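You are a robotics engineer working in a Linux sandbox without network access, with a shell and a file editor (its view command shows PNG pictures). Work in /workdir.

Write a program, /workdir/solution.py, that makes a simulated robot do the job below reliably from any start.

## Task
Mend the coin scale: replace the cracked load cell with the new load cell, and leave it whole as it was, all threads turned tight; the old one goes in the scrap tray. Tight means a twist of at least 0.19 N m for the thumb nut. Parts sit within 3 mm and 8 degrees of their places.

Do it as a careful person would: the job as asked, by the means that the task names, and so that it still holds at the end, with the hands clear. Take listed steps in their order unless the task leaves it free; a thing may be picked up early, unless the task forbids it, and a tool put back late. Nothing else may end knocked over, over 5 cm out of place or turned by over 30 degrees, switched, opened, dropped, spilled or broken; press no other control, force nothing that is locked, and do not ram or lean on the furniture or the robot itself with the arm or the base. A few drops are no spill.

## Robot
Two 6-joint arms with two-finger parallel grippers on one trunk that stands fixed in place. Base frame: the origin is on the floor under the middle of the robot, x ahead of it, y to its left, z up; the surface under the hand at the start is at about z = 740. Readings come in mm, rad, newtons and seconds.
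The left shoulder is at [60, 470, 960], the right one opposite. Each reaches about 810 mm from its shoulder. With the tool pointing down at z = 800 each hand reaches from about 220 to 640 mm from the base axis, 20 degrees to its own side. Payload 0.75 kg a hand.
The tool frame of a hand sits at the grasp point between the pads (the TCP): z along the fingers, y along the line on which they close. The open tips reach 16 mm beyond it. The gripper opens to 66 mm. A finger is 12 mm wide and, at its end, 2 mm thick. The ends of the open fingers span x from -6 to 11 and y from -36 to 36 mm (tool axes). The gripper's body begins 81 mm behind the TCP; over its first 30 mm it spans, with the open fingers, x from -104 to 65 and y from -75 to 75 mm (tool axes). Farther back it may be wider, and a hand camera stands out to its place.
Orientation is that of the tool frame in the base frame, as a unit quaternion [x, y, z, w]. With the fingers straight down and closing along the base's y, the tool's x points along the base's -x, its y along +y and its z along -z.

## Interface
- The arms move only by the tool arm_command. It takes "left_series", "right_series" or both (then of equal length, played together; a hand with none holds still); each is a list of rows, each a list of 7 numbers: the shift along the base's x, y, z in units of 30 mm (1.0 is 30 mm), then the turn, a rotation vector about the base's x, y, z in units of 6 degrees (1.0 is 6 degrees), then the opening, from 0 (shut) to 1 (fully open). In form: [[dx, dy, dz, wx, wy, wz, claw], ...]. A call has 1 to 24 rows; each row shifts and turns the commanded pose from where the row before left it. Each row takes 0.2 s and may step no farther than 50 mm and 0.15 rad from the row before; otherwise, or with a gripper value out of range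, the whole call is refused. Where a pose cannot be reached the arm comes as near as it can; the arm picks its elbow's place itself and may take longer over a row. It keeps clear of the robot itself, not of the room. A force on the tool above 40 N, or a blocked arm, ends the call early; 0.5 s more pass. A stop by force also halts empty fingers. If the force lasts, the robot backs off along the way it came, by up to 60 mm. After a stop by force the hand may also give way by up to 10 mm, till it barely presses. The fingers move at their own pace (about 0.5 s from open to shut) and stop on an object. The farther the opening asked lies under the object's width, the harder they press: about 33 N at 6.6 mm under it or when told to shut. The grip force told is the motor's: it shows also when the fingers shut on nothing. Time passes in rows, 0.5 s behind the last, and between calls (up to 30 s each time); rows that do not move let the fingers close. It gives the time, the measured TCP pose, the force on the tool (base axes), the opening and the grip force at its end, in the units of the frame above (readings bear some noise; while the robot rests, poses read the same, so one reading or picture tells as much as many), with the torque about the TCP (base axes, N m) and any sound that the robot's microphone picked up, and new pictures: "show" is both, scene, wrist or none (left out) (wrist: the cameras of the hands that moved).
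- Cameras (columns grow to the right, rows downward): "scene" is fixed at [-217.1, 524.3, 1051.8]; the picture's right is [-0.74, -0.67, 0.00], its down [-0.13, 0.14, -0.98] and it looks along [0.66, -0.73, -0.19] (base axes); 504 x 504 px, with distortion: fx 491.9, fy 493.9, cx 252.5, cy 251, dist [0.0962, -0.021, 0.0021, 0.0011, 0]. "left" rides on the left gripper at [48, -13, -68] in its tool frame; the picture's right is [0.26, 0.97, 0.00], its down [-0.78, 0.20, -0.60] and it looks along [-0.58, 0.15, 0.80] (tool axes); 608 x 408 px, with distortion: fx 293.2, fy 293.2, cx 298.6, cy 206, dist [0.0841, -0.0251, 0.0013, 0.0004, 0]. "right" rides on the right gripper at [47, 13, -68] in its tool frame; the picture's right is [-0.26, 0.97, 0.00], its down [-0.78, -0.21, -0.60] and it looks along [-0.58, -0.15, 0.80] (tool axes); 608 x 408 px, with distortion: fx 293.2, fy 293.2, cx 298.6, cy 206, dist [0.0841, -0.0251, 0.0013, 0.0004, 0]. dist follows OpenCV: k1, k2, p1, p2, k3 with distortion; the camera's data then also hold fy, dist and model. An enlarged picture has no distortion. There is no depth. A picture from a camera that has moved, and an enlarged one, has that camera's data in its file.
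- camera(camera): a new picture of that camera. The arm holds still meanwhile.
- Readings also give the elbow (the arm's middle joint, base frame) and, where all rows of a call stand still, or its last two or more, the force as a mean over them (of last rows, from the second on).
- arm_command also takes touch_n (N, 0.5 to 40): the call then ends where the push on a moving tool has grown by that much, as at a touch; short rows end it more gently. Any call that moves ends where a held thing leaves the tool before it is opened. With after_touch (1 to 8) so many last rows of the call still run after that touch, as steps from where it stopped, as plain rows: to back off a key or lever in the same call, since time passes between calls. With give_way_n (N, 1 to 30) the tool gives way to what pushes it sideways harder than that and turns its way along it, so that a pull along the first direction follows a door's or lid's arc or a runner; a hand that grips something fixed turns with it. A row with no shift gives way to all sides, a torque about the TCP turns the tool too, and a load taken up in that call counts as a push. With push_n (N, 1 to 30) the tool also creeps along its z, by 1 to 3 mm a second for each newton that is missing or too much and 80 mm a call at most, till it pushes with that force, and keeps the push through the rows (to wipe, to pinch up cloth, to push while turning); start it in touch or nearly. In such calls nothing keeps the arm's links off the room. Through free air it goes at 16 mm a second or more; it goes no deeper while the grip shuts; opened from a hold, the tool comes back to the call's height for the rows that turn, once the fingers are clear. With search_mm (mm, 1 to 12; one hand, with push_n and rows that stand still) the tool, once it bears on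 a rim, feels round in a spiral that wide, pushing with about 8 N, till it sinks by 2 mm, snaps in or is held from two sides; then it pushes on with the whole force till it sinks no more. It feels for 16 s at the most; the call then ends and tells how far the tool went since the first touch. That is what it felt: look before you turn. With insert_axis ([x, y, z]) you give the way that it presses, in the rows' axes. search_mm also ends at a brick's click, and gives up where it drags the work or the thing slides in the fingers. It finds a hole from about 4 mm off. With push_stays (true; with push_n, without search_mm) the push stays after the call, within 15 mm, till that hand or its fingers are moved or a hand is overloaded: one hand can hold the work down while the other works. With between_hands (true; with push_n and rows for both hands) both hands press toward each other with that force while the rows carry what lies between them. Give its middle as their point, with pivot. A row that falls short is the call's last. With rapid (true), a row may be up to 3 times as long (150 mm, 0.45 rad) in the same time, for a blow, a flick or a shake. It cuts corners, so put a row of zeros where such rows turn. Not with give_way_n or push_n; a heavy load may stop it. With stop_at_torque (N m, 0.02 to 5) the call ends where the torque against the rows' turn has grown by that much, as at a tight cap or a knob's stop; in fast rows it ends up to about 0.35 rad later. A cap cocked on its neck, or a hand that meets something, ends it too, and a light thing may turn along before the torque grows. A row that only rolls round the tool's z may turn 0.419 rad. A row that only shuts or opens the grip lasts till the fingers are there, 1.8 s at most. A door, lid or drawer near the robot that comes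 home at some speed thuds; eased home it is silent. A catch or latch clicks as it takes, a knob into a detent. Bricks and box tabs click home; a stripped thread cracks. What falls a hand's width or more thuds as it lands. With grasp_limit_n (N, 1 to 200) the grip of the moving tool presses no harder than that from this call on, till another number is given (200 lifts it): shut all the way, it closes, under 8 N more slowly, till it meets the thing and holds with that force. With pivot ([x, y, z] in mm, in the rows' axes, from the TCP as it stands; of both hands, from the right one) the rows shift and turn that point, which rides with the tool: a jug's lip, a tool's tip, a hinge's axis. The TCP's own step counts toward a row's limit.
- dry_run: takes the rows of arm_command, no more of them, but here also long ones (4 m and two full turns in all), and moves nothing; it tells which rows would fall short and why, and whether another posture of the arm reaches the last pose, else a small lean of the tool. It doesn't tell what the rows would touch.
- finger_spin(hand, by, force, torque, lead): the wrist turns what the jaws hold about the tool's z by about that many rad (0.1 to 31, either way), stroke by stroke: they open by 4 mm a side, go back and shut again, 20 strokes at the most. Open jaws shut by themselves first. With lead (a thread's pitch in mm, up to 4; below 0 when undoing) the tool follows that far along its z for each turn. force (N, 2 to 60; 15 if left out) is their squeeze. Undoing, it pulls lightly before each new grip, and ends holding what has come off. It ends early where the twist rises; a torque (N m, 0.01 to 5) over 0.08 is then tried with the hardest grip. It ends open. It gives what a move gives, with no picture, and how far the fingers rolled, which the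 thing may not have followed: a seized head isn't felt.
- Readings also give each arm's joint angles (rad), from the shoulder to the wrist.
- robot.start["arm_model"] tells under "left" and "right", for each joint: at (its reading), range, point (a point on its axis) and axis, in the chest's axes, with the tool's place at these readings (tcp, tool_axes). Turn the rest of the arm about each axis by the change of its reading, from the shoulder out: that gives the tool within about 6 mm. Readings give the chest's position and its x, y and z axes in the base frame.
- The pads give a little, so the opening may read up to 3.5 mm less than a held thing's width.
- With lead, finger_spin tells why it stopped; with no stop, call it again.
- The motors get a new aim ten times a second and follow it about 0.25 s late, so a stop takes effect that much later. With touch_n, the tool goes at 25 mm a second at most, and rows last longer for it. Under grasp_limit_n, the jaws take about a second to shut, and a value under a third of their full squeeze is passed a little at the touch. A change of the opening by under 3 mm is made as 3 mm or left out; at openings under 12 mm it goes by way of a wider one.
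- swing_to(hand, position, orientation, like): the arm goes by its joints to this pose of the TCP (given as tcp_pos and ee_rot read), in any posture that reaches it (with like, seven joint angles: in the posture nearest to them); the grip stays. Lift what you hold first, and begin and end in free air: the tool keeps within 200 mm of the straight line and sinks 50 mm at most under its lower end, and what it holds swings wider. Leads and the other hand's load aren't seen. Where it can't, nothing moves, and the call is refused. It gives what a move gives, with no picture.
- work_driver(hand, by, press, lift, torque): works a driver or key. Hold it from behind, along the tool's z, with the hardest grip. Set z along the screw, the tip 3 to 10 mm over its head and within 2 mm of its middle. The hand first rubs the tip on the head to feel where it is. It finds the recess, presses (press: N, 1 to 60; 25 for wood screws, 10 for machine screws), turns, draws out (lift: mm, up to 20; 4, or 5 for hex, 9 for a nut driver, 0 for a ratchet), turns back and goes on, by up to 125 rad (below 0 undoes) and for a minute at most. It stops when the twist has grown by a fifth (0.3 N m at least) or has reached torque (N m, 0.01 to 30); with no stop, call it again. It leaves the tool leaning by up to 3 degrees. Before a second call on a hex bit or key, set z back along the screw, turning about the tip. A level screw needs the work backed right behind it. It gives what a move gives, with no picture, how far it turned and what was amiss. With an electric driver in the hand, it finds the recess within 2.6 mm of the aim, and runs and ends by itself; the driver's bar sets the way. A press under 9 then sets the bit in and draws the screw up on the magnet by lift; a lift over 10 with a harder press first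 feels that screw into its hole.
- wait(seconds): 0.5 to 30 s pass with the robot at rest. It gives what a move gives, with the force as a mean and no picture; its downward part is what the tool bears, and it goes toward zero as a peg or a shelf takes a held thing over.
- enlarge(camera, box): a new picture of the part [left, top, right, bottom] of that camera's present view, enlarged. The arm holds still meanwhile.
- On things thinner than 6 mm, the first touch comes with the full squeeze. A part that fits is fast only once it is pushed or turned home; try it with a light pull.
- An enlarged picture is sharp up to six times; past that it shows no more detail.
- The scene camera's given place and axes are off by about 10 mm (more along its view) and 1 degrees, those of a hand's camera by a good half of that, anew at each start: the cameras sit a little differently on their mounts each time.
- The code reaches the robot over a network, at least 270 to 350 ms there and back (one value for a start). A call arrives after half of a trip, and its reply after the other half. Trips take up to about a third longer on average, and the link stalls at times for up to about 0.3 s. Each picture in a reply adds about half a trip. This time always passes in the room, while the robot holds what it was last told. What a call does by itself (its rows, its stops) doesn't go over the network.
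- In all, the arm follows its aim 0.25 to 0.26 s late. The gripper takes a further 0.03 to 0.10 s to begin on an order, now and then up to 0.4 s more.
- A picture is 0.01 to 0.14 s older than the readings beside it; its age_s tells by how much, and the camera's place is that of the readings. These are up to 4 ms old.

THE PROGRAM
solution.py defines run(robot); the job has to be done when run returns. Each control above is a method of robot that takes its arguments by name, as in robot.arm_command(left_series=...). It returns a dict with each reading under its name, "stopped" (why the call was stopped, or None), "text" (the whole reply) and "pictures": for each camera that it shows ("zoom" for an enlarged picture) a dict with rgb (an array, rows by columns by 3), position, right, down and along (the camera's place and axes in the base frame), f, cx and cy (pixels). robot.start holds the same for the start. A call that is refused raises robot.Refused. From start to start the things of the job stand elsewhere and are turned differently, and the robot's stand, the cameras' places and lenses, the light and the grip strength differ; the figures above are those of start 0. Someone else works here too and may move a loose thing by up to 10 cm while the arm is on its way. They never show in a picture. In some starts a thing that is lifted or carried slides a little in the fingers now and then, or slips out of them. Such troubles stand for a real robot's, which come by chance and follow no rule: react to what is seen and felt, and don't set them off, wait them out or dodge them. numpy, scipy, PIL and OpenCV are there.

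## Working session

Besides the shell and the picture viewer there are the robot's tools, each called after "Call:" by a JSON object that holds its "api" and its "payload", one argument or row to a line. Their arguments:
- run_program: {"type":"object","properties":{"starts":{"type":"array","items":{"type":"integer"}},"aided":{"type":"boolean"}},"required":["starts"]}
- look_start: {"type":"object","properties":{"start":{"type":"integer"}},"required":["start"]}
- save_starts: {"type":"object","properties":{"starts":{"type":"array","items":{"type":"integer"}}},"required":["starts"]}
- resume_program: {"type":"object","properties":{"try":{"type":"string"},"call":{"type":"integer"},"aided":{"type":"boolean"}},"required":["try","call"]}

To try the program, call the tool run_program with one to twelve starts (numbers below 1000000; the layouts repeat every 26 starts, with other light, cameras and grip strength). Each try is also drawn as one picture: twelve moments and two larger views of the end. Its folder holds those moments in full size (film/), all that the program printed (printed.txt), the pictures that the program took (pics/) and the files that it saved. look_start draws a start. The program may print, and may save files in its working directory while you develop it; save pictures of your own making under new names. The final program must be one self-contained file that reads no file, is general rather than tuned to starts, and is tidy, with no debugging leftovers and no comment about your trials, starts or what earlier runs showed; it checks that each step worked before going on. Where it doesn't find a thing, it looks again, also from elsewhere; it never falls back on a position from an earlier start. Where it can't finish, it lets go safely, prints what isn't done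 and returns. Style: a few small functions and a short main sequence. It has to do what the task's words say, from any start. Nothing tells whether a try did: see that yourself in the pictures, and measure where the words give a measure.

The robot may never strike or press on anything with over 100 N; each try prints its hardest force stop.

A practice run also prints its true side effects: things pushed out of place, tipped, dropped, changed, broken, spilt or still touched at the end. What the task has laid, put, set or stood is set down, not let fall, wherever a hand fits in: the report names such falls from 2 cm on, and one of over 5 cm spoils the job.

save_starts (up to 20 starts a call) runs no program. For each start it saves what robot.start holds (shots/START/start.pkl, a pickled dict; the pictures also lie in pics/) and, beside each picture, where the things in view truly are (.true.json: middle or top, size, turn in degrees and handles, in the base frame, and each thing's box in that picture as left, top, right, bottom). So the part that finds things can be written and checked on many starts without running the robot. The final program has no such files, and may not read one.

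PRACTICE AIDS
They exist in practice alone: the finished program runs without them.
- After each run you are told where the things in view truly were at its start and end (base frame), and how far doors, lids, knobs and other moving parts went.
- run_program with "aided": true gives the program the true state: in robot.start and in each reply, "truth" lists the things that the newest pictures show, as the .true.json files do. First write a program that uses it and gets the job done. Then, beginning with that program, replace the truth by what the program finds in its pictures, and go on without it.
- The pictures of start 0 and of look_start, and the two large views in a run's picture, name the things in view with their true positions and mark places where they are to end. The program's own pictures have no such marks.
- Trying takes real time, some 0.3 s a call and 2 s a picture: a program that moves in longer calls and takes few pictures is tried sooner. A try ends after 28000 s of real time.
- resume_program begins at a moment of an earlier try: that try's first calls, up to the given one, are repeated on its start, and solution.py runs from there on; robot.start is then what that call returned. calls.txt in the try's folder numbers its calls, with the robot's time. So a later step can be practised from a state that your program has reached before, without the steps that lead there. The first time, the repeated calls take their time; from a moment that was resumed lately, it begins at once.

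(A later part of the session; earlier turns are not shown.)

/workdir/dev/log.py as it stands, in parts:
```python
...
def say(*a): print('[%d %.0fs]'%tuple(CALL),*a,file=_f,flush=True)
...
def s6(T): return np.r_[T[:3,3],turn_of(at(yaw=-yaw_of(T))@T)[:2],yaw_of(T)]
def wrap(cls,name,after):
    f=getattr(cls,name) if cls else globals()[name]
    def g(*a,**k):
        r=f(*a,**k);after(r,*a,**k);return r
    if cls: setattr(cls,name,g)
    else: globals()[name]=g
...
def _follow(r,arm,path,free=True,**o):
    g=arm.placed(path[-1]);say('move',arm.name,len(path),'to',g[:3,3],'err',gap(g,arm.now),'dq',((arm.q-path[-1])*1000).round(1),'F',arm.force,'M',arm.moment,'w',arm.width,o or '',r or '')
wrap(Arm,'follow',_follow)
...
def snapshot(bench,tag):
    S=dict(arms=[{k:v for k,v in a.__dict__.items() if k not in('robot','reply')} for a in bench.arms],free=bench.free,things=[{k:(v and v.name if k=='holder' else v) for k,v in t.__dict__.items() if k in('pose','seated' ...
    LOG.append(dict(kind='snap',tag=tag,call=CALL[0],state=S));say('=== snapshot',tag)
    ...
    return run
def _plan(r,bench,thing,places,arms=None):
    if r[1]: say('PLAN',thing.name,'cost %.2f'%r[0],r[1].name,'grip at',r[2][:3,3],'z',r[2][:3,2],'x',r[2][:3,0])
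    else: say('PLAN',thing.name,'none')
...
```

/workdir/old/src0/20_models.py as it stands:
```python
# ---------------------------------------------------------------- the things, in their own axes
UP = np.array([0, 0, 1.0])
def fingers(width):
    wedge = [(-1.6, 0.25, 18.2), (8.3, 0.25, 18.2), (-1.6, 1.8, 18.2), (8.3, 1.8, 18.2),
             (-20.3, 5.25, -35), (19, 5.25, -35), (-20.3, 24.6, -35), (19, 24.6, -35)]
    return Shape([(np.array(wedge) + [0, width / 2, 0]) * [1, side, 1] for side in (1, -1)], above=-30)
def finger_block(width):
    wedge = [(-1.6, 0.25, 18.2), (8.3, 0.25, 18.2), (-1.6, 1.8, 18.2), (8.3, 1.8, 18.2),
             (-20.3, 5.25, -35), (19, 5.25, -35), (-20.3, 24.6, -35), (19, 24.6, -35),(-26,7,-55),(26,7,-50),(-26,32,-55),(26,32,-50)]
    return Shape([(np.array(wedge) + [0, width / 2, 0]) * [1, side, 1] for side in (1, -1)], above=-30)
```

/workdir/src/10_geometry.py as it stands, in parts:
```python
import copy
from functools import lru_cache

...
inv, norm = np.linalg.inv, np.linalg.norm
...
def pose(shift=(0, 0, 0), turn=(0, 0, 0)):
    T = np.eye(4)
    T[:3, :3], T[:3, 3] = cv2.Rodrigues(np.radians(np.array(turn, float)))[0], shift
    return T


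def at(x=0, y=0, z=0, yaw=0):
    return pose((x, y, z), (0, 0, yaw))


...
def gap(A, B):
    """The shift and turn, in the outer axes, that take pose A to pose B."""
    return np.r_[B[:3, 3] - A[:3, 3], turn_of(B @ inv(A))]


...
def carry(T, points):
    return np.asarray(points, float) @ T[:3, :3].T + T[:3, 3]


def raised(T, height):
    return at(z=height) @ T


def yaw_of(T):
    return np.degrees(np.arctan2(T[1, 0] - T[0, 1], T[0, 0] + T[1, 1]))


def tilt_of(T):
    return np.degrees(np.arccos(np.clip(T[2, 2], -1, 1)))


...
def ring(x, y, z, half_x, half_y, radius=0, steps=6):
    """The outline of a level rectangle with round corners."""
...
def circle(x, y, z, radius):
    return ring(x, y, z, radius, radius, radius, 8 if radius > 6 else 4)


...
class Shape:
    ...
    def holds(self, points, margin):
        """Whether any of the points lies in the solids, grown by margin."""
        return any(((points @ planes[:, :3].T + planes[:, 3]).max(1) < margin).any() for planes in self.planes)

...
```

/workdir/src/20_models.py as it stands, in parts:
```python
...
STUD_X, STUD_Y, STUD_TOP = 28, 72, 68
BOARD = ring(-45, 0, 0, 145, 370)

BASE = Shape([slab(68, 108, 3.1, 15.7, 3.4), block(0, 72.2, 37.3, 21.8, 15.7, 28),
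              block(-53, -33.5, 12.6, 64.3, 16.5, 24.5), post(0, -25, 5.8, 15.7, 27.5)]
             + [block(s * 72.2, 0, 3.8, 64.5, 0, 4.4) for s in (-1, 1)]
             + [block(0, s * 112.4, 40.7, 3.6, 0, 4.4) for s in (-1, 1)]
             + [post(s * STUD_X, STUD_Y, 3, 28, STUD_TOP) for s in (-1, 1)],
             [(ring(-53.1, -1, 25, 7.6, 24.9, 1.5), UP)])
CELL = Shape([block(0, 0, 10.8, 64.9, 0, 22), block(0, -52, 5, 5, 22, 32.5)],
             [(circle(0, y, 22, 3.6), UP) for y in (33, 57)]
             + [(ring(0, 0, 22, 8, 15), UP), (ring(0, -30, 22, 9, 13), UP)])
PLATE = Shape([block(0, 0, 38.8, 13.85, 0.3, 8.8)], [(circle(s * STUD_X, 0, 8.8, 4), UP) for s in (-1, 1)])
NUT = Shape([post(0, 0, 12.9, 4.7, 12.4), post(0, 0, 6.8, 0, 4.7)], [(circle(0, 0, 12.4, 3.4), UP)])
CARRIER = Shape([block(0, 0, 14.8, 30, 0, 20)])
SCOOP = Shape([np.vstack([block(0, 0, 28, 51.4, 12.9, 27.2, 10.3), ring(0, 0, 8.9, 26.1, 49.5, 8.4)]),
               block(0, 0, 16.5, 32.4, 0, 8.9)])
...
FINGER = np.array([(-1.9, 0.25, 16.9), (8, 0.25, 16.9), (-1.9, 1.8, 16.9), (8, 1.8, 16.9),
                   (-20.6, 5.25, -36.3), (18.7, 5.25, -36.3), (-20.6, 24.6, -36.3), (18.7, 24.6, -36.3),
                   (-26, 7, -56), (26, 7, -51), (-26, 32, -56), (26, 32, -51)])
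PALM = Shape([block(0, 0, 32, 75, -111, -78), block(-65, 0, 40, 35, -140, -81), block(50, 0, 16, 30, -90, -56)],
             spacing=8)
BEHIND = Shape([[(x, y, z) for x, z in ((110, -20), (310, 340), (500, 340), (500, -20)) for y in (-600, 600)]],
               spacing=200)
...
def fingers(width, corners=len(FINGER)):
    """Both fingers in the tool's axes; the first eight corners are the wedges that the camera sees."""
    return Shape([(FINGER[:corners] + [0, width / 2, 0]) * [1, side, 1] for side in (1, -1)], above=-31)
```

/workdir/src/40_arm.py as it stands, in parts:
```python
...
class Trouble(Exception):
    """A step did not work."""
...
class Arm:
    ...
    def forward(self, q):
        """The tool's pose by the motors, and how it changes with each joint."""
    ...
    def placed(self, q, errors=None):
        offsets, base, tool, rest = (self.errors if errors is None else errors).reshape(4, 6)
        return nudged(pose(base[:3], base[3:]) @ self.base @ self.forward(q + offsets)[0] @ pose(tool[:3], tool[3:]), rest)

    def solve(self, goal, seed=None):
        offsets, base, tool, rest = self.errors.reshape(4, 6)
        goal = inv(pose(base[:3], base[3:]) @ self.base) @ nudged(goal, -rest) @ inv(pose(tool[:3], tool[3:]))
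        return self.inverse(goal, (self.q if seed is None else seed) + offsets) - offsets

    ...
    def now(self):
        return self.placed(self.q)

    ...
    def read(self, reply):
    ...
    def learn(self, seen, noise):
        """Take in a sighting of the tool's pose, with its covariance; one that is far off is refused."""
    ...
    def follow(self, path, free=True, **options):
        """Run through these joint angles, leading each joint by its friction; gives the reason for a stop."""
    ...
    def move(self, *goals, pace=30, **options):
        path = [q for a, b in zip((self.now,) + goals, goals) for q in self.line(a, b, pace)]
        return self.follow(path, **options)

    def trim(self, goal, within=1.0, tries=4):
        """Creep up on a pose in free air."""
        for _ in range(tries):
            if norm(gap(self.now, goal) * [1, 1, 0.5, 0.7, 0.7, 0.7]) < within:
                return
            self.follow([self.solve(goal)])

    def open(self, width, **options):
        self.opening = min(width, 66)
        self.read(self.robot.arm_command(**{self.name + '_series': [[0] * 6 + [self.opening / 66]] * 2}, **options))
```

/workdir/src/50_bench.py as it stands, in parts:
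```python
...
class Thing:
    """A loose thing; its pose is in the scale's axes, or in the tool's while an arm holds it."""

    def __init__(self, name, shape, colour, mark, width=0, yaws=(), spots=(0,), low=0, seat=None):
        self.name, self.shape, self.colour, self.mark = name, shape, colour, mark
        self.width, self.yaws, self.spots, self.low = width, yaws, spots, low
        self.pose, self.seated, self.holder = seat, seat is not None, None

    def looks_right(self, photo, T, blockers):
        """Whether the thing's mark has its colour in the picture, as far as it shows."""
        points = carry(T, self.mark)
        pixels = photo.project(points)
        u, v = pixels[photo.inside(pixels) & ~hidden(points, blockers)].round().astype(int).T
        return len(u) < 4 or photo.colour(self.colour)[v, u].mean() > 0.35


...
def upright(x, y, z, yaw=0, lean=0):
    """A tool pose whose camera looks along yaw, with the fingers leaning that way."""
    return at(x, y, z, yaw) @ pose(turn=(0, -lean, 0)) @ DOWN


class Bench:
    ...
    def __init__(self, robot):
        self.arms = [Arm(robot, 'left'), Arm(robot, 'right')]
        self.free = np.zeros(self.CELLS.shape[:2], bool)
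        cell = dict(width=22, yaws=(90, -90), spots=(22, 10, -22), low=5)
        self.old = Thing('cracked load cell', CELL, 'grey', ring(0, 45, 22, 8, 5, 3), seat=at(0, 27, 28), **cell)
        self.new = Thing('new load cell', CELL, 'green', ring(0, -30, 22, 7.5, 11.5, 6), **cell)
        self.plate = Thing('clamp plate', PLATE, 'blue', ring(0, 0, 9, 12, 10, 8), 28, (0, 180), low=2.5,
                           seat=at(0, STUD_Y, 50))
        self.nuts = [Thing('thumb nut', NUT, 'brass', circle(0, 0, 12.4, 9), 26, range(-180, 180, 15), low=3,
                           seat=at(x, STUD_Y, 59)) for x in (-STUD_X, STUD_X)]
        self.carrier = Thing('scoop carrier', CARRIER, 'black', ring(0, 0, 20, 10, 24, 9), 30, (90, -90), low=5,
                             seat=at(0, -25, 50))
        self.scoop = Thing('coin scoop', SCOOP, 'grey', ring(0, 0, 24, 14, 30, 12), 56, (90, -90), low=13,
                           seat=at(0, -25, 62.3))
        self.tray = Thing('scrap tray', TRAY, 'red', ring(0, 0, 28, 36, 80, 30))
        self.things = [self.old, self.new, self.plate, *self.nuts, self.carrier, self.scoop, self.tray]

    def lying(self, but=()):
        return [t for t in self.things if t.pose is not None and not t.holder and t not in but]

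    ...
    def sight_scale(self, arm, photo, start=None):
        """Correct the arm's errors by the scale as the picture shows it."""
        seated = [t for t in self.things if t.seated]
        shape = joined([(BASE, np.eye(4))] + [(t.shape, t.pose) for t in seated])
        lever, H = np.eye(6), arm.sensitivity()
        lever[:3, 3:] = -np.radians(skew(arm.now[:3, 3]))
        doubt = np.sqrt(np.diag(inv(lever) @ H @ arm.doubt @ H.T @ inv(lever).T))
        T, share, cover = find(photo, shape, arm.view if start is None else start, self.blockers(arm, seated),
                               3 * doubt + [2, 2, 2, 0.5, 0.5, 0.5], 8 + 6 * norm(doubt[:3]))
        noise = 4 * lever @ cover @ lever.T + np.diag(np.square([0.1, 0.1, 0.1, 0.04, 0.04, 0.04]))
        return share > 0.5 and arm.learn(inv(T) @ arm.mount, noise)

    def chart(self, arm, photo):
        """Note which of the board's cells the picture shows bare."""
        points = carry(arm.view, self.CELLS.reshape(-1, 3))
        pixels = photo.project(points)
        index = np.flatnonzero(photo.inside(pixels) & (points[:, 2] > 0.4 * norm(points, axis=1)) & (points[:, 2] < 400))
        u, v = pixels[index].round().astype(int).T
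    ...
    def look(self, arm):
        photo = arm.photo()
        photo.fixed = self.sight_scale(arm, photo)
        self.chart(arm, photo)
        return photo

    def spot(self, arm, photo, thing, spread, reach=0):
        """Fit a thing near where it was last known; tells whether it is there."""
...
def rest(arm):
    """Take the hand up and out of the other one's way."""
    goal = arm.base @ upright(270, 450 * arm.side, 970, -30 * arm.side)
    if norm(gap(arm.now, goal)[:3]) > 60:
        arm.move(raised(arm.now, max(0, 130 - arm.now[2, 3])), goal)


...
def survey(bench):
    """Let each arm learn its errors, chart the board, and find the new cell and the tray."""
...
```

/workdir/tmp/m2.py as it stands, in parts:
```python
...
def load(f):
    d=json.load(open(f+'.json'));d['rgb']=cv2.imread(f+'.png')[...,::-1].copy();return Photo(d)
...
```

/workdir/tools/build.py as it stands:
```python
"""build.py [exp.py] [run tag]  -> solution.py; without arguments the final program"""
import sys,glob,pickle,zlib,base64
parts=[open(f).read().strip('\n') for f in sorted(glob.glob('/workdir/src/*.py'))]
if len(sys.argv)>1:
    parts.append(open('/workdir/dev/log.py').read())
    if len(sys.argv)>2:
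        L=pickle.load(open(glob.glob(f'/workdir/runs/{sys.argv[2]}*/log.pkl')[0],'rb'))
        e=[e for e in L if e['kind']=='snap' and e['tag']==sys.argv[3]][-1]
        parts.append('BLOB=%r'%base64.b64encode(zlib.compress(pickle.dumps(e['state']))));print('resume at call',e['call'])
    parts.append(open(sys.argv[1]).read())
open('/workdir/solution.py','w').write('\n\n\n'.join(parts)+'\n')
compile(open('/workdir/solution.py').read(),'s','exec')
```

```bash
cd /workdir; cp -r src old/src_a; python3 - <<'E'
p='/workdir/src/50_bench.py';s=open(p).read()
s=s.replace('''    """A loose thing; its pose is in the scale's axes, or in the tool's while an arm holds it."""

    def __init__(self, name, shape, colour, mark, width=0, yaws=(), spots=(0,), low=0, seat=None):
        self.name, self.shape, self.colour, self.mark = name, shape, colour, mark
        self.width, self.yaws, self.spots, self.low = width, yaws, spots, low
        self.pose, self.seated, self.holder = seat, seat is not None, None
''','''    """A loose thing; its pose is in the scale's axes, or in the tool's while an arm holds it.

    It is gripped across its width, with the tips at the height low, at one of its holds (yaw, y).
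    It slides by depth onto its seat."""

    def __init__(self, name, shape, colour, mark, width=0, holds=(), low=0, depth=0, seat=None):
        self.name, self.shape, self.colour, self.mark = name, shape, colour, mark
        self.width, self.holds, self.low, self.depth = width, holds, low, depth
        self.seat, self.pose, self.seated, self.holder = seat, seat, seat is not None, None
        self.height = shape.points[:, 2].max()
''')
a=s.index("        cell = dict(");b=s.index("        self.tray = Thing")
s=s[:a]+'''        cell = 22, [(yaw, y) for y in (22, 8) for yaw in (90, -90)], 5, 12
        self.old = Thing('cracked load cell', CELL, 'grey', ring(0, 45, 22, 8, 5, 3), *cell, at(0, 27, 28))
        self.new = Thing('new load cell', CELL, 'green', ring(0, -30, 22, 7.5, 11.5, 6), *cell)
        self.plate = Thing('clamp plate', PLATE, 'blue', ring(0, 0, 9, 12, 10, 8), 28, [(0, 0), (180, 0)], 2.5, 18,
                           at(0, STUD_Y, 50))
        self.nuts = [Thing('thumb nut', NUT, 'brass', circle(0, 0, 12.4, 9), 26, [(a, 0) for a in range(0, 360, 30)],
                           3, 3, at(x, STUD_Y, 59)) for x in (-STUD_X, STUD_X)]
        self.carrier = Thing('scoop carrier', CARRIER, 'black', ring(0, 0, 20, 10, 24, 9), 30, [(90, 0), (-90, 0)],
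                             5, 11, self.old.seat @ ON_CELL)
        self.scoop = Thing('coin scoop', SCOOP, 'grey', ring(0, 0, 24, 14, 30, 12), 56, [(90, -20), (-90, 20)],
                           13, 8, self.carrier.seat @ ON_CARRIER)
'''+s[b:]
s=s.replace('''        return share > 0.5 and arm.learn(inv(T) @ arm.mount, noise)
''','''        return share > 0.5 and arm.learn(inv(T) @ arm.mount, noise)

    def jolt(self, by):
        """Allow for the board having been pushed by about that much."""
        for arm in self.arms:
            arm.doubt[[6, 7, 11], [6, 7, 11]] += np.square([by, by, by / 4])
''')
open(p,'w').write(s)
p='/workdir/src/20_models.py';s=open(p).read()
s=s.replace("BOARD = ring(-45, 0, 0, 145, 370)\n","ON_CELL, ON_CARRIER, IN_TRAY = at(0, -52, 22), at(z=12.3), at(z=4)\nTHREAD, PITCH = 6, 1\n")
open(p,'w').write(s)
p='/workdir/src/40_arm.py';s=open(p).read()
s=s.replace("[1, 1, 0.5, 0.7, 0.7, 0.7]","[1, 1, 0.35, 0.7, 0.7, 0.7]")
open(p,'w').write(s)
E
cat > src/60_skills.py <<'E'
# ---------------------------------------------------------------- planning a grip and a way

LEANS = (0, 8, -8, 16, -16, 24, -24, 30, -30)


def obstacles(bench, but=()):
    return [(BASE, np.eye(4))] + [(t.shape, t.pose) for t in bench.lying(but)]


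def clashes(bench, arm, T, width, but):
    """Whether the hand at this pose would touch the board, a thing, the robot's stand or what stands behind."""
    near = [(shape, P) for shape, P in obstacles(bench, but) if norm(gap(P, T)[:2]) < 260]
    for part, margin in ((fingers(min(width, 66)), 1.5), (PALM, 6)):
        points = carry(T, part.points)
        x, _, z = carry(inv(arm.base), points).T
        if points[:, 2].min() < margin or BEHIND.holds(points, 0) or ((x < 200) & (z < 850)).any():
            return True
        for shape, P in near:
            if shape.holds(carry(inv(P), points), margin) or part.holds(carry(inv(T) @ P, shape.points), margin):
                return True
    return False


def grip_on(thing, yaw, y, lean):
    """The tool's pose in the thing's axes."""
    T = upright(0, 0, 0, yaw, lean)
    pad = carry(T, (0, 0, 12))
    return at(-pad[0], y - pad[1], thing.low - carry(T, FINGER[:2])[:, 2].min()) @ T


def grip_cost(bench, arm, thing, grip, place):
    """What it costs to hold the thing at a place, and above it; inf where the arm cannot."""
    T = place @ grip
    strain = arm.strain(raised(T, min(45, max(20, 88 - place[2, 3]))))
    return strain if strain < np.inf and not clashes(bench, arm, T, thing.width + 14, [thing]) else np.inf


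def plan(bench, thing, start, places):
    """The best (cost, arm, grip, place) to take a thing from start to one of the places, given as (cost, pose)."""
    best = np.inf, None, None, None
    for lean in LEANS:
        for arm, (yaw, y) in product(bench.arms, thing.holds):
            grip = grip_on(thing, yaw, y, lean)
            cost = abs(lean) / 10 + (abs(thing.holds[0][1]) - abs(y)) / 20
            for k, (extra, place) in enumerate(sorted(places, key=lambda p: p[0])):
                if k == 0 and cost + extra < best[0]:
                    cost += grip_cost(bench, arm, thing, grip, start)
                if cost + extra >= best[0]:
                    break
                total = cost + extra + grip_cost(bench, arm, thing, grip, place)
                if total < best[0]:
                    best = total, arm, grip, place
    return best


def room_for(bench, thing, yaw):
    """The board's cells where the thing, turned along or across the board, has room for itself and the fingers."""
    free = bench.free.astype(np.uint8)
    for shape, P in obstacles(bench, [thing]):
        corners = (carry(P, shape.points)[:, :2] - bench.CELLS[0, 0, :2]) / 4
        cv2.fillConvexPoly(free, cv2.convexHull(corners[:, ::-1].round().astype(np.int32)), 0)
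    half = np.abs(carry(at(yaw=yaw), thing.shape.points)[:, :2]).max(0)
    half = (half + np.where(np.abs(2 * half - thing.width) < 3, 20, 10)) // 4
    return cv2.erode(free, np.ones((2 * half + 1).astype(int), np.uint8), borderType=cv2.BORDER_CONSTANT,
                     borderValue=0) > 0


def free_places(bench, thing, yaws=(0,)):
    return [at(*point, yaw) for yaw in yaws for point in bench.CELLS[::3, ::3][room_for(bench, thing, yaw)[::3, ::3]]]


def parking(bench, thing):
    """Free places with their cost: best close by, and not before the scale, where the hands pass things on."""
    places = []
    for place in free_places(bench, thing):
        x, y, _ = place[:3, 3]
        places.append((np.hypot(x, y) / 200 + 3 * (x < -60 and abs(y) < 150), place))
    return places


def route(bench, thing, places):
    """A plan for the whole way, else for its first half, after which another grip goes on; and whether it is whole."""
    cost, *whole = plan(bench, thing, thing.pose, places)
    if cost < 7:
        return *whole, True
    halfway = sorted(free_places(bench, thing, (0, 180)), key=lambda P: np.hypot(P[0, 3] + 130, P[1, 3] / 4))[:40:3]
    onward = [(plan(bench, thing, place, places)[0], place) for place in halfway]
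    detour, *half = plan(bench, thing, thing.pose, onward)
    if min(cost, detour) == np.inf:
        raise Trouble(f'neither hand can move the {thing.name}')
    return (*whole, True) if cost < detour + 2 else (*half, False)


def lowest(bench, arm, T):
    """The height of the lowest point of the hand and its load, at the tool pose T."""
    points = [FINGER[:2]] + [carry(t.pose, t.shape.points) for t in bench.things if t.holder is arm]
    return carry(T, np.vstack(points))[:, 2].min()


def travel(bench, arm, goal):
    """Go up, across and down to a pose, clear of all that lies along the way."""
    for other in bench.arms:
        if other is not arm:
            rest(other)
    start = arm.now
    points = np.vstack([carry(P, shape.points) for shape, P in obstacles(bench)])
    way = np.linspace(start[:2, 3], goal[:2, 3], 20)
    apart = norm(points[:, None, :2] - way, axis=2).min(1)
    span = 90 if any(t.holder is arm for t in bench.things) else 50
    ceiling = max(38, (points[:, 2] - 0.5 * (apart - span).clip(0)).max()) + 12
    stops = [raised(T, max(0, ceiling - lowest(bench, arm, T))) for T in (start, goal)]
    if norm(gap(start, goal)[:2]) < 15 and norm(gap(start, goal)[3:]) < 10:
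        stops = []
    if arm.move(*[T for T in stops if min(norm(gap(T, start)), norm(gap(T, goal))) > 1], goal):
        raise Trouble('the hand was stopped on its way')


# ---------------------------------------------------------------- taking and setting down

LYING, HELD, ON_STUD = (8, 8, 3, 3, 3, 8), (3, 3, 3, 4, 4, 4), (0.4, 0.4, 4, 0.5, 0.5, 0.1)


def above(thing, grip, clearance):
    """The tool's pose on the way to a grip, with the fingertips that far above the thing."""
    return raised(thing.pose @ grip, thing.height - thing.low + clearance)


def reach_for(bench, arm, thing, grip):
    """Bring the open fingers round a thing."""
    arm.opening = min(66, thing.width + 14)
    travel(bench, arm, above(thing, grip, 16))
    for clearance in (5, None):
        photo = bench.look(arm)
        if not thing.seated and not bench.spot(arm, photo, thing, LYING, 30):
            raise Trouble(f'the {thing.name} is not where it was')
        goal = above(thing, grip, clearance) if clearance else thing.pose @ grip
        arm.move(goal, pace=12)
        arm.trim(goal, 1.5 if clearance else 1.2)


def pinch(arm, thing):
    arm.open(0)
    if abs(arm.width - thing.width + 1.2) > 2.5:
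        raise Trouble(f'the fingers missed the {thing.name}')


def check_hold(bench, arm, thing):
    """See how the thing sits in the fingers now."""
    if not bench.spot(arm, bench.look(arm), thing, HELD, 12):
        raise Trouble(f'the {thing.name} is not in the hand as it was')


def take(bench, arm, thing, grip):
    reach_for(bench, arm, thing, grip)
    pinch(arm, thing)
    thing.pose, thing.holder, thing.seated = inv(arm.now) @ thing.pose, arm, False
    if arm.move(raised(arm.now, thing.depth + 12), pace=6, free=False):
        raise Trouble(f'the {thing.name} did not come up')
    check_hold(bench, arm, thing)


def release(bench, arm, thing):
    thing.pose, thing.holder = arm.now @ thing.pose, None
    arm.follow([arm.q], free=False)
    arm.open(thing.width + 12)
    arm.move(raised(arm.now, thing.height - thing.low + 14), pace=15)
    if not bench.spot(arm, bench.look(arm), thing, LYING, 20):
        raise Trouble(f'the {thing.name} did not stay where it was put')


def set_down(bench, arm, thing, place):
    travel(bench, arm, raised(place, 12) @ inv(thing.pose))
    check_hold(bench, arm, thing)
    arm.move(raised(place, -3) @ inv(thing.pose), pace=5, free=False)
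    release(bench, arm, thing)


def insert(bench, arm, thing, seat):
    """Lower a thing onto its pins, studs or peg."""
    def hand(height):
        return raised(seat, height) @ inv(thing.pose)
    travel(bench, arm, hand(thing.depth + 14))
    for _ in range(4):
        for height, within in ((7, 1.3), (3, 0.7)):
            check_hold(bench, arm, thing)
            arm.move(hand(thing.depth + height), pace=6)
            arm.trim(hand(thing.depth + height), within, 6)
        for height in (thing.depth - 5, -2.5):
            arm.move(hand(height), pace=3, free=False)
            check_hold(bench, arm, thing)
            left = gap(seat, arm.now @ thing.pose)[2]
            if left < 1 or left > thing.depth - 1.5:
                break
        bench.jolt(0.5)
        if left < 1.5:
            return release(bench, arm, thing)
        arm.move(hand(thing.depth + 10), pace=6, free=False)
    raise Trouble(f'the {thing.name} did not go onto its seat')


def bring(bench, thing, places, put=set_down):
    """Take a thing to the best of the places, in two goes where one grip does not reach."""
    for _ in range(3):
        arm, grip, place, whole = route(bench, thing, places)
        take(bench, arm, thing, grip)
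        (put if whole else set_down)(bench, arm, thing, place)
        if whole:
            return
E
cat > src/70_nuts.py <<'E'
# ---------------------------------------------------------------- turning the nuts

class Spinner:
    """Turns a nut on its stud, stroke by stroke, with the arm and the lean that allow the longest strokes."""

    def __init__(self, bench, nut):
        self.bench, self.nut, best = bench, nut, -np.inf
        for lean, arm in product((0, 8, 14, 20, 26), bench.arms):
            grip = grip_on(nut, 0, 0, lean)
            if best < 330 - 3 * lean:
                fine = ''.join('01'[int(grip_cost(bench, arm, nut, grip, nut.seat @ at(yaw=yaw)) < 2.5)]
                               for yaw in range(0, 360, 10)) * 2
                run = max(fine.split('0'), key=len)
                span = min(10 * len(run) - 10, 320)
                if span >= 40 and span - 3 * lean > best:
                    best, self.arm, self.grip, self.span, self.lean = span - 3 * lean, arm, grip, span, lean
                    self.middle = 10 * fine.index(run) + 5 * len(run) - 5
        if best == -np.inf:
            raise Trouble('neither hand can turn the thumb nut')
        self.yaw, self.height = None, nut.pose[2, 3] - nut.seat[2, 3]

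    def hand(self, yaw, lower=0):
        return self.nut.seat @ at(0, 0, self.height - lower, yaw) @ self.grip

    def swing(self, end, step=8, lower=0, **options):
        """Turn the hand about the stud to a yaw; gives the reason for a stop."""
        path = [self.arm.q]
        for t in np.linspace(0, 1, int(abs(end - self.yaw) / step) + 2)[1:]:
            path.append(self.arm.solve(self.hand(self.yaw + t * (end - self.yaw), t * lower), path[-1]))
        stop = self.arm.follow(path[1:], rapid=step > 8, **options)
        self.yaw = end + yaw_of(inv(self.hand(end) @ inv(self.grip)) @ self.arm.now @ inv(self.grip)) * bool(stop)
        return stop

    def measure(self):
        """See how high the nut stands over its seat."""
        if not self.bench.spot(self.arm, self.bench.look(self.arm), self.nut, ON_STUD):
            raise Trouble('the thumb nut is not on its stud')
        self.height = self.nut.pose[2, 3] - self.nut.seat[2, 3]
        self.nut.pose = raised(self.nut.seat, self.height)

    def regrip(self, sense):
        """Take a new grip at the start of a stroke; sense is 1 to undo and -1 to do up."""
        start = self.middle - sense * self.span / 2
        if self.yaw is None:
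            self.nut.pose, self.yaw = raised(self.nut.seat, self.height), start
            reach_for(self.bench, self.arm, self.nut, at(yaw=start) @ self.grip)
            self.nut.seated = False
        else:
            self.arm.open(self.nut.width + 12)
            self.swing(start, 8 if self.lean else 22)
            self.bench.jolt(0.5)
        self.measure()
        self.arm.trim(self.hand(start), 1.5, 3)
        pinch(self.arm, self.nut)

    def leave(self):
        self.arm.open(self.nut.width + 12)
        self.arm.move(self.hand(self.yaw, -20), pace=12)
        self.measure()

    def undo(self):
        """Turn the nut up till it stands loose on the stud's plain tip."""
        spare = 0
        for _ in range(3 + 3600 // self.span):
            self.regrip(1)
            if self.height < 0.2:
                self.swing(self.yaw + 30, 5, free=False)
            angle = min(self.middle + self.span / 2 - self.yaw, 400 - spare)
            self.swing(self.yaw + angle, 8 if self.lean else 22, -PITCH * angle / 360, free=False)
            spare += angle * (self.height > THREAD - 0.5)
            if spare >= 400:
                return self.leave()
        raise Trouble('the thumb nut did not come undone')

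    def run_down(self):
        """Turn the nut down till it meets the plate."""
        for _ in range(3 + 3600 // self.span):
            self.regrip(-1)
            far = (self.height - 0.5) / PITCH * 360 > self.span and not self.lean
            if self.swing(self.yaw - self.span, 22 if far else 6, 2 if self.height > THREAD - 1 else 1, free=False,
                          stop_at_torque=0.15) and self.height < 0.5 + self.span / 360:
                return
        raise Trouble('the thumb nut did not run down')

    def twist(self):
        self.arm.open(0)
        return self.arm.moment[2]

    def tighten(self):
        self.regrip(-1)
        for _ in range(25):
            self.swing(self.yaw - 4, free=False)
            if self.twist() > 0.42:
                return self.leave()
        raise Trouble('the thumb nut did not get tight')
E
sed -i 's/^from functools import lru_cache/from functools import lru_cache\nfrom itertools import product/' src/10_geometry.py
cat shots/13/pics/000_scene.true.json | head -c 900; ls shots/13 shots/13/pics
```

```text
{"time_s": 0.0, "things": [{"name": "new load cell", "centre": [433.0, 312.0, 765.0], "size": [130.0, 22.0, 33.0], "yaw": -21.0, "tilt": 0, "foot_top_z": [749.0, 782.0], "box": [192, 268, 249, 292]}, {"name": "clamp plate", "centre": [458.0, 152.0, 803.0], "size": [28.0, 78.0, 9.0], "yaw": -90.0, "tilt": 0, "foot_top_z": [799.0, 808.0], "box": [268, 268, 298, 282]}, {"name": "scoop carrier", "centre": [458.0, 55.0, 809.0], "size": [60.0, 30.0, 20.0], "yaw": -90.0, "tilt": 0, "foot_top_z": [799.0, 819.0], "box": [306, 279, 341, 291]}, {"name": "coin scoop", "centre": [458.0, 55.0, 825.0], "size": [104.0, 57.0, 27.0], "yaw": -90.0, "tilt": 0, "foot_top_z": [812.0, 839.0], "box": [296, 259, 352, 285]}, {"name": "thumb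 nut", "centre": [430.0, 152.0, 814.0], "size": [26.0, 26.0, 13.0], "yaw": -90.0, "tilt": 0, "foot_top_z": [808.0, 821.0], "box": [270, 267, 283, 276]}, {"name": "thumb nut", "shots/13:
pics
start.pkl

shots/13/pics:
000_left.json
000_left.png
000_left.true.json
000_right.json
000_right.png
000_right.true.json
000_scene.json
000_scene.png
000_scene.true.json
```

```bash
cd /workdir; cat > tools/plancheck.py <<'E'
exec(open('/workdir/tools/dev.py').read())
import time,types
def fake(n):
    r=types.SimpleNamespace(start=pickle.load(open(f'/workdir/shots/{n}/start.pkl','rb')))
    T={}
    for f in glob.glob(f'/workdir/shots/{n}/pics/*.true.json'):
        for t in json.load(open(f))['things']: T[t['name']]=t
    b=Bench(r);c=np.array(T['coin scale base']['centre']);o=np.r_[c[:2],749]
    for a in b.arms: a.base=at(*-o);a.q=a.solve(upright(-100,100*a.side,150,-30*a.side))
    t=T['new load cell'];b.new.pose=at(*(np.array(t['centre'])-o-[0,0,16.5]),t['yaw']+90);b.tray.pose=at(-115,-250)
    b.free[2:-2,2:-2]=True
    for y in (195,275): b.free[(np.abs(b.CELLS[...,0]+130)<26)&(np.abs(b.CELLS[...,1]-y)<12)]=False
    b.free[(b.CELLS[...,0]>92)]=False
    return b,o
def f(P): return '(%d,%d,%d)'%(*P[:2,3],round(yaw_of(P)))
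def go(b,t,places,out):
    for _ in range(3):
        arm,grip,place,whole=route(b,t,places)
        cost=plan(b,t,t.pose,[(0,place)])[0]
        out.append('%s %s%d→%s c%.1f'%(t.name.split()[-1] if t not in(b.old,b.new) else t.name[:3],arm.name[0],round(180-tilt_of(grip)),f(place),cost));t.pose=place;t.seated=False
        if whole: return
for n in map(int,sys.argv[1:]):
    b,o=fake(n);out=[];t0=time.time()
    try:
        for t in (b.scoop,b.carrier): go(b,t,parking(b,t),out)
        for t in b.nuts:
            s=Spinner(b,t);out.append('SPIN %s lean %d span %d'%(s.arm.name[0],s.lean,s.span));t.pose=raised(t.seat,6);go(b,t,parking(b,t),out)
        go(b,b.plate,parking(b,b.plate),out)
        go(b,b.old,[(0,b.tray.pose@IN_TRAY@at(yaw=y)) for y in (0,180)],out)
        go(b,b.new,[(0,b.old.seat)],out)
        go(b,b.plate,[(0,b.plate.seat)],out)
        for t in b.nuts[::-1]: go(b,t,[(0,raised(t.seat,6))],out);t.pose=t.seat
        for t in (b.carrier,b.scoop): go(b,t,[(0,t.seat)],out)
    except Trouble as e: out.append('TROUBLE '+str(e))
    print(n,o[:2],'%.0fs'%(time.time()-t0),' | '.join(out),flush=True)
E
timeout 550 python3 tools/plancheck.py 0 1 2 3 6 13
```

```text
0 [458. -20.] 3s scoop r0→(4,-188,0) c0.0 | carrier r0→(4,-284,0) c0.4 | SPIN l lean 0 span 320 | nut l0→(4,160,0) c0.0 | SPIN l lean 8 span 150 | nut l8→(-44,160,0) c0.8 | plate l0→(4,208,0) c0.1 | cra r0→(-115,-250,0) c2.3 | new l8→(0,27,0) c1.7 | plate l0→(0,72,0) c0.1 | nut l8→(28,72,0) c0.8 | nut l0→(-28,72,0) c0.0 | carrier r0→(0,-25,0) c0.4 | scoop r0→(0,-25,0) c0.0
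1 [508.  80.] 4s scoop l8→(4,184,0) c1.0 | carrier l16→(-68,160,0) c1.6 | SPIN l lean 0 span 320 | nut l0→(-56,268,0) c0.0 | SPIN l lean 0 span 320 | nut l0→(4,280,0) c0.0 | plate l0→(4,328,0) c0.0 | cra l0→(-128,-56,180) c0.0 | cra r0→(-115,-250,0) c0.0 | new l0→(0,27,0) c0.0 | plate l0→(0,72,0) c0.0 | nut l0→(28,72,0) c0.0 | nut l0→(-28,72,0) c0.0 | carrier l16→(0,-25,0) c1.6 | scoop l8→(0,-25,0) c1.0
2 [ 508. -120.] 9s scoop r0→(4,-188,0) c0.0 | carrier r0→(4,-284,0) c0.0 | SPIN r lean 8 span 170 | nut r16→(-68,160,0) c1.6 | SPIN r lean 20 span 100 | nut r24→(-68,208,0) c2.8 | plate r16→(-128,4,0) c1.6 | cra r8→(-115,-250,0) c0.9 | new l0→(-128,100,0) c0.0 | new r8→(0,27,0) c0.9 | plate r16→(0,72,0) c1.6 | nut r24→(28,72,0) c2.8 | nut r16→(-28,72,0) c1.6 | carrier r0→(0,-25,0) c0.0 | scoop r0→(0,-25,0) c0.0
3 [458.  30.] 2s scoop r0→(4,-188,0) c0.9 | carrier l16→(4,160,0) c1.6 | SPIN l lean 0 span 320 | nut l0→(-68,268,0) c0.0 | SPIN l lean 0 span 320 | nut l0→(-20,292,0) c0.0 | plate l0→(-92,328,0) c0.0 | cra r30→(-115,-250,0) c3.9 | new l0→(0,27,0) c0.0 | plate l0→(0,72,0) c0.0 | nut l0→(28,72,0) c0.0 | nut l0→(-28,72,0) c0.0 | carrier l16→(0,-25,0) c1.6 | scoop r0→(0,-25,0) c0.9
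6 [458. -70.] 8s scoop r0→(4,-188,0) c0.0 | carrier r0→(4,-284,0) c0.0 | SPIN l lean 8 span 160 | nut l8→(16,160,0) c0.8 | SPIN l lean 20 span 100 | nut l16→(16,208,0) c1.6 | plate l16→(4,256,0) c1.7 | cra r8→(-115,-250,0) c0.8 | new l0→(-140,4,0) c0.0 | new r8→(0,27,0) c0.8 | plate l16→(0,72,0) c1.7 | nut l16→(28,72,0) c1.6 | nut l8→(-28,72,0) c0.8 | carrier r0→(0,-25,0) c0.0 | scoop r0→(0,-25,0) c0.0
13 [458.  80.] 3s scoop r24→(4,-188,0) c2.5 | carrier l0→(-20,160,0) c0.0 | SPIN l lean 0 span 320 | nut l0→(40,160,0) c0.0 | SPIN l lean 0 span 320 | nut l0→(40,268,0) c0.0 | plate l0→(-32,304,0) c0.0 | cra l0→(-140,-32,180) c0.0 | cra r0→(-115,-250,0) c0.0 | new l0→(0,27,0) c0.0 | plate l0→(0,72,0) c0.0 | nut l0→(28,72,0) c0.0 | nut l0→(-28,72,0) c0.0 | carrier l0→(0,-25,0) c0.0 | scoop r24→(0,-25,0) c2.5
```

```bash
cd /workdir; python3 - <<'E'
p='/workdir/dev/log.py';s=open(p).read()
a=s.index("def _plan(")
s=s[:a]+'''def _route(r,bench,thing,places):
    say('ROUTE',thing.name,r[0].name,'lean %d'%round(180-tilt_of(r[1])),'grip at',r[1][:3,3],'x',r[1][:3,0],'from',s6(thing.pose),'to',s6(r[2]),'whole' if r[3] else 'half')
wrap(None,'route',_route)
def _spin(r,s,bench,nut): say('SPINNER',s.arm.name,'lean',s.lean,'span',s.span,'middle',s.middle)
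wrap(Spinner,'__init__',_spin)
def _meas(r,s): say('HEIGHT %.2f'%s.height,'yaw',s.yaw)
wrap(Spinner,'measure',_meas)
'''
s=s.replace("    g=arm.placed(path[-1]);","    LOG.append(dict(kind='move',call=CALL[0],hand=arm.name,aim=arm.aim,q=arm.q,goal=path[-1],lag=arm.lag,sag=arm.sag,free=free,stop=r,J=arm.forward(arm.q)[1],T=arm.forward(arm.q)[0],width=arm.width,F=arm.force,M=arm.moment,n=len(path),opts=o))\n    g=arm.placed(path[-1]);")
open(p,'w').write(s)
E
cat > exp/e9.py <<'E'
@harness
def run(robot):
    b=Bench(robot)
    survey(b);snapshot(b,'surveyed')
    for t in (b.scoop,b.carrier): bring(b,t,parking(b,t));snapshot(b,t.name.split()[-1])
    for k,t in enumerate(b.nuts):
        Spinner(b,t).undo();snapshot(b,'undone%d'%k);bring(b,t,parking(b,t));snapshot(b,'nut%d'%k)
    bring(b,b.plate,parking(b,b.plate));snapshot(b,'plate')
    bring(b,b.old,[(0,b.tray.pose@IN_TRAY@at(yaw=y)) for y in (0,180)]);snapshot(b,'old')
    a=b.arms[0]
    for T in (upright(-20,72,110,0,20),upright(0,110,100,-90,20)):
        if a.strain(T)<np.inf: travel(b,a,T);b.look(a)
    snapshot(b,'pins')
E
python3 tools/build.py exp/e9.py
```

```text
(no output)
```

Call:
{"api": "run_program", "payload": {
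  "starts": [13,0,6,2]
}}

```text
start 13: the program ran to its end; ended at 622 s after 293 calls; force stops 0; side effects: none; picture: runs/018_start13/film.png
truly, at the start (base frame, mm): new load cell middle [433.0, 312.0, 765.0], turned -21.0 degrees; clamp plate middle [458.0, 152.0, 803.0], turned -90.0 degrees; scoop carrier middle [458.0, 55.0, 809.0], turned -90.0 degrees; coin scoop middle [458.0, 55.0, 825.0], turned -90.0 degrees; thumb nut middle [430.0, 152.0, 814.0], turned -90.0 degrees; thumb nut middle [486.0, 152.0, 814.0], turned -90.0 degrees; cracked load cell middle [458.0, 107.0, 793.0], turned -90.0 degrees; scrap top [343.0, -170.0, 753.0], turned -90.0 degrees; scrap tray middle [343.0, -170.0, 764.0], turned -90.0 degrees; repair job board middle [413.0, 80.0, 747.0], turned -90.0 degrees; coin scale base middle [458.0, 80.0, 783.0], turned -90.0 degrees; leaflet middle [709.0, 136.0, 873.0], turned -97.0 degrees
truly, at the end (base frame, mm): new load cell middle [433.0, 312.0, 765.0], turned -21.0 degrees; clamp plate middle [497.0, 384.0, 753.0], turned -89.0 degrees; scoop carrier middle [403.0, 253.0, 759.0], turned -90.0 degrees; coin scoop middle [466.0, -105.0, 762.0], turned -90.0 degrees; thumb nut middle [463.0, 241.0, 755.0], turned 108.0 degrees; thumb nut middle [523.0, 239.0, 755.0], turned 24.0 degrees; cracked load cell middle [344.0, -172.0, 769.0], turned 90.0 degrees; scrap top [344.0, -169.0, 753.0], turned -90.0 degrees; coin scale base middle [457.0, 81.0, 783.0], turned -90.0 degrees; repair job board middle [413.0, 80.0, 747.0], turned -90.0 degrees; leaflet middle [709.0, 136.0, 873.0], turned -97.0 degrees; scrap tray middle [344.0, -169.0, 764.0], turned -90.0 degrees

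start 0: the program ran to its end; ended at 466 s after 226 calls; force stops 0; side effects: none; picture: runs/018_start0/film.png
truly, at the start (base frame, mm): new load cell middle [348.0, 222.0, 769.0], turned -78.0 degrees; clamp plate middle [458.0, 52.0, 803.0], turned -90.0 degrees; scoop carrier middle [458.0, -45.0, 809.0], turned -90.0 degrees; coin scoop middle [458.0, -45.0, 825.0], turned -90.0 degrees; thumb nut middle [430.0, 52.0, 814.0], turned -90.0 degrees; thumb nut middle [486.0, 52.0, 814.0], turned -90.0 degrees; cracked load cell middle [458.0, 7.0, 793.0], turned -90.0 degrees; scrap top [343.0, -270.0, 753.0], turned -90.0 degrees; scrap tray middle [343.0, -270.0, 764.0], turned -90.0 degrees; repair job board middle [413.0, -20.0, 747.0], turned -90.0 degrees; coin scale base middle [458.0, -20.0, 783.0], turned -90.0 degrees; leaflet middle [700.0, -14.0, 873.0], turned -86.0 degrees
truly, at the end (base frame, mm): new load cell middle [348.0, 221.0, 769.0], turned -78.0 degrees; clamp plate middle [456.0, 53.0, 804.0], turned -90.0 degrees; scoop carrier middle [465.0, -302.0, 759.0], turned -91.0 degrees; coin scoop middle [463.0, -207.0, 762.0], turned -89.0 degrees; thumb nut middle [465.0, 141.0, 755.0], turned 5.0 degrees; thumb nut middle [595.0, -84.0, 746.0], turned 156.0 degrees; cracked load cell middle [457.0, 8.0, 793.0], turned -89.0 degrees; coin scale base middle [458.0, -19.0, 783.0], turned -90.0 degrees; repair job board middle [413.0, -20.0, 747.0], turned -90.0 degrees; leaflet middle [700.0, -14.0, 873.0], turned -86.0 degrees; scrap tray middle [343.0, -270.0, 764.0], turned -90.0 degrees

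    try: main(Spy(robot))
         ~~~~^^^^^^^^^^^^
  File "solution.py", line 1131, in run
    Spinner(b,t).undo();snapshot(b,'undone%d'%k);bring(b,t,parking(b,t));snapshot(b,'nut%d'%k)
    ~~~~~~~~~~~~~~~~~^^
  File "solution.py", line 1011, in undo
    self.regrip(1)
    ~~~~~~~~~~~^^^
  File "solution.py", line 998, in regrip
    self.measure()
    ~~~~~~~~~~~~^^
  File "solution.py", line 1067, in g
    r=f(*a,**k);after(r,*a,**k);return r
  File "solution.py", line 983, in measure
    raise Trouble('the thumb nut is not on its stud')
<run_path>.Trouble: the thumb nut is not on its stud

start 6: the program ran to its end; ended at 384 s after 158 calls; force stops 0; side effects: none; picture: runs/018_start6/film.png
truly, at the start (base frame, mm): new load cell middle [370.0, 145.0, 765.0], turned -12.0 degrees; clamp plate middle [458.0, 2.0, 803.0], turned -90.0 degrees; scoop carrier middle [458.0, -95.0, 809.0], turned -90.0 degrees; coin scoop middle [458.0, -95.0, 825.0], turned -90.0 degrees; thumb nut middle [430.0, 2.0, 814.0], turned -90.0 degrees; thumb nut middle [486.0, 2.0, 814.0], turned -90.0 degrees; cracked load cell middle [458.0, -43.0, 793.0], turned -90.0 degrees; scrap top [343.0, -320.0, 753.0], turned -90.0 degrees; scrap tray middle [343.0, -320.0, 764.0], turned -90.0 degrees; coin scale base middle [458.0, -70.0, 783.0], turned -90.0 degrees; repair job board middle [413.0, -70.0, 747.0], turned -90.0 degrees; leaflet middle [719.0, -70.0, 873.0], turned -89.0 degrees
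truly, at the end (base frame, mm): new load cell middle [370.0, 145.0, 765.0], turned -12.0 degrees; clamp plate middle [459.0, 2.0, 804.0], turned -90.0 degrees; scoop carrier middle [466.0, -354.0, 759.0], turned -90.0 degrees; coin scoop middle [463.0, -259.0, 762.0], turned -90.0 degrees; thumb nut middle [407.0, -27.0, 773.0], turned -25.0 degrees; thumb nut middle [487.0, 2.0, 814.0], turned -90.0 degrees; cracked load cell middle [459.0, -43.0, 793.0], turned -90.0 degrees; scrap top [343.0, -320.0, 753.0], turned -90.0 degrees; coin scale base middle [459.0, -70.0, 783.0], turned -90.0 degrees; repair job board middle [413.0, -70.0, 747.0], turned -90.0 degrees; scrap tray middle [343.0, -320.0, 764.0], turned -90.0 degrees; leaflet middle [719.0, -70.0, 873.0], turned -89.0 degrees

    try: main(Spy(robot))
         ~~~~^^^^^^^^^^^^
  File "solution.py", line 1131, in run
    Spinner(b,t).undo();snapshot(b,'undone%d'%k);bring(b,t,parking(b,t));snapshot(b,'nut%d'%k)
    ~~~~~~~~~~~~~~~~~^^
  File "solution.py", line 1011, in undo
    self.regrip(1)
    ~~~~~~~~~~~^^^
  File "solution.py", line 998, in regrip
    self.measure()
    ~~~~~~~~~~~~^^
  File "solution.py", line 1067, in g
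    r=f(*a,**k);after(r,*a,**k);return r
  File "solution.py", line 983, in measure
    raise Trouble('the thumb nut is not on its stud')
<run_path>.Trouble: the thumb nut is not on its stud

start 2: the program ran to its end; ended at 311 s after 162 calls; force stops 0; side effects: none; picture: runs/018_start2/film.png
truly, at the start (base frame, mm): new load cell middle [494.0, 94.0, 765.0], turned -79.0 degrees; clamp plate middle [508.0, -48.0, 803.0], turned -90.0 degrees; scoop carrier middle [508.0, -145.0, 809.0], turned -90.0 degrees; coin scoop middle [508.0, -145.0, 825.0], turned -90.0 degrees; thumb nut middle [480.0, -48.0, 814.0], turned -90.0 degrees; thumb nut middle [536.0, -48.0, 814.0], turned -90.0 degrees; cracked load cell middle [508.0, -93.0, 793.0], turned -90.0 degrees; scrap top [393.0, -370.0, 753.0], turned -90.0 degrees; scrap tray middle [393.0, -370.0, 764.0], turned -90.0 degrees; repair job board middle [463.0, -120.0, 747.0], turned -90.0 degrees; coin scale base middle [508.0, -120.0, 783.0], turned -90.0 degrees; leaflet middle [770.0, -132.0, 873.0], turned -92.0 degrees
truly, at the end (base frame, mm): new load cell middle [494.0, 94.0, 765.0], turned -79.0 degrees; clamp plate middle [507.0, -49.0, 804.0], turned -89.0 degrees; scoop carrier middle [513.0, -405.0, 759.0], turned -90.0 degrees; coin scoop middle [511.0, -308.0, 762.0], turned -90.0 degrees; thumb nut middle [483.0, -163.0, 778.0], turned -7.0 degrees; thumb nut middle [535.0, -49.0, 814.0], turned -90.0 degrees; cracked load cell middle [507.0, -94.0, 793.0], turned -89.0 degrees; scrap top [393.0, -370.0, 753.0], turned -90.0 degrees; coin scale base middle [507.0, -121.0, 783.0], turned -90.0 degrees; repair job board middle [463.0, -120.0, 747.0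], turned -90.0 degrees; leaflet middle [770.0, -132.0, 873.0], turned -92.0 degrees; scrap tray middle [393.0, -370.0, 764.0], turned -90.0 degrees

    try: main(Spy(robot))
         ~~~~^^^^^^^^^^^^
  File "solution.py", line 1131, in run
    Spinner(b,t).undo();snapshot(b,'undone%d'%k);bring(b,t,parking(b,t));snapshot(b,'nut%d'%k)
    ~~~~~~~~~~~~~~~~~^^
  File "solution.py", line 1011, in undo
    self.regrip(1)
    ~~~~~~~~~~~^^^
  File "solution.py", line 998, in regrip
    self.measure()
    ~~~~~~~~~~~~^^
  File "solution.py", line 1067, in g
    r=f(*a,**k);after(r,*a,**k);return r
  File "solution.py", line 983, in measure
    raise Trouble('the thumb nut is not on its stud')
<run_path>.Trouble: the thumb nut is not on its stud
```

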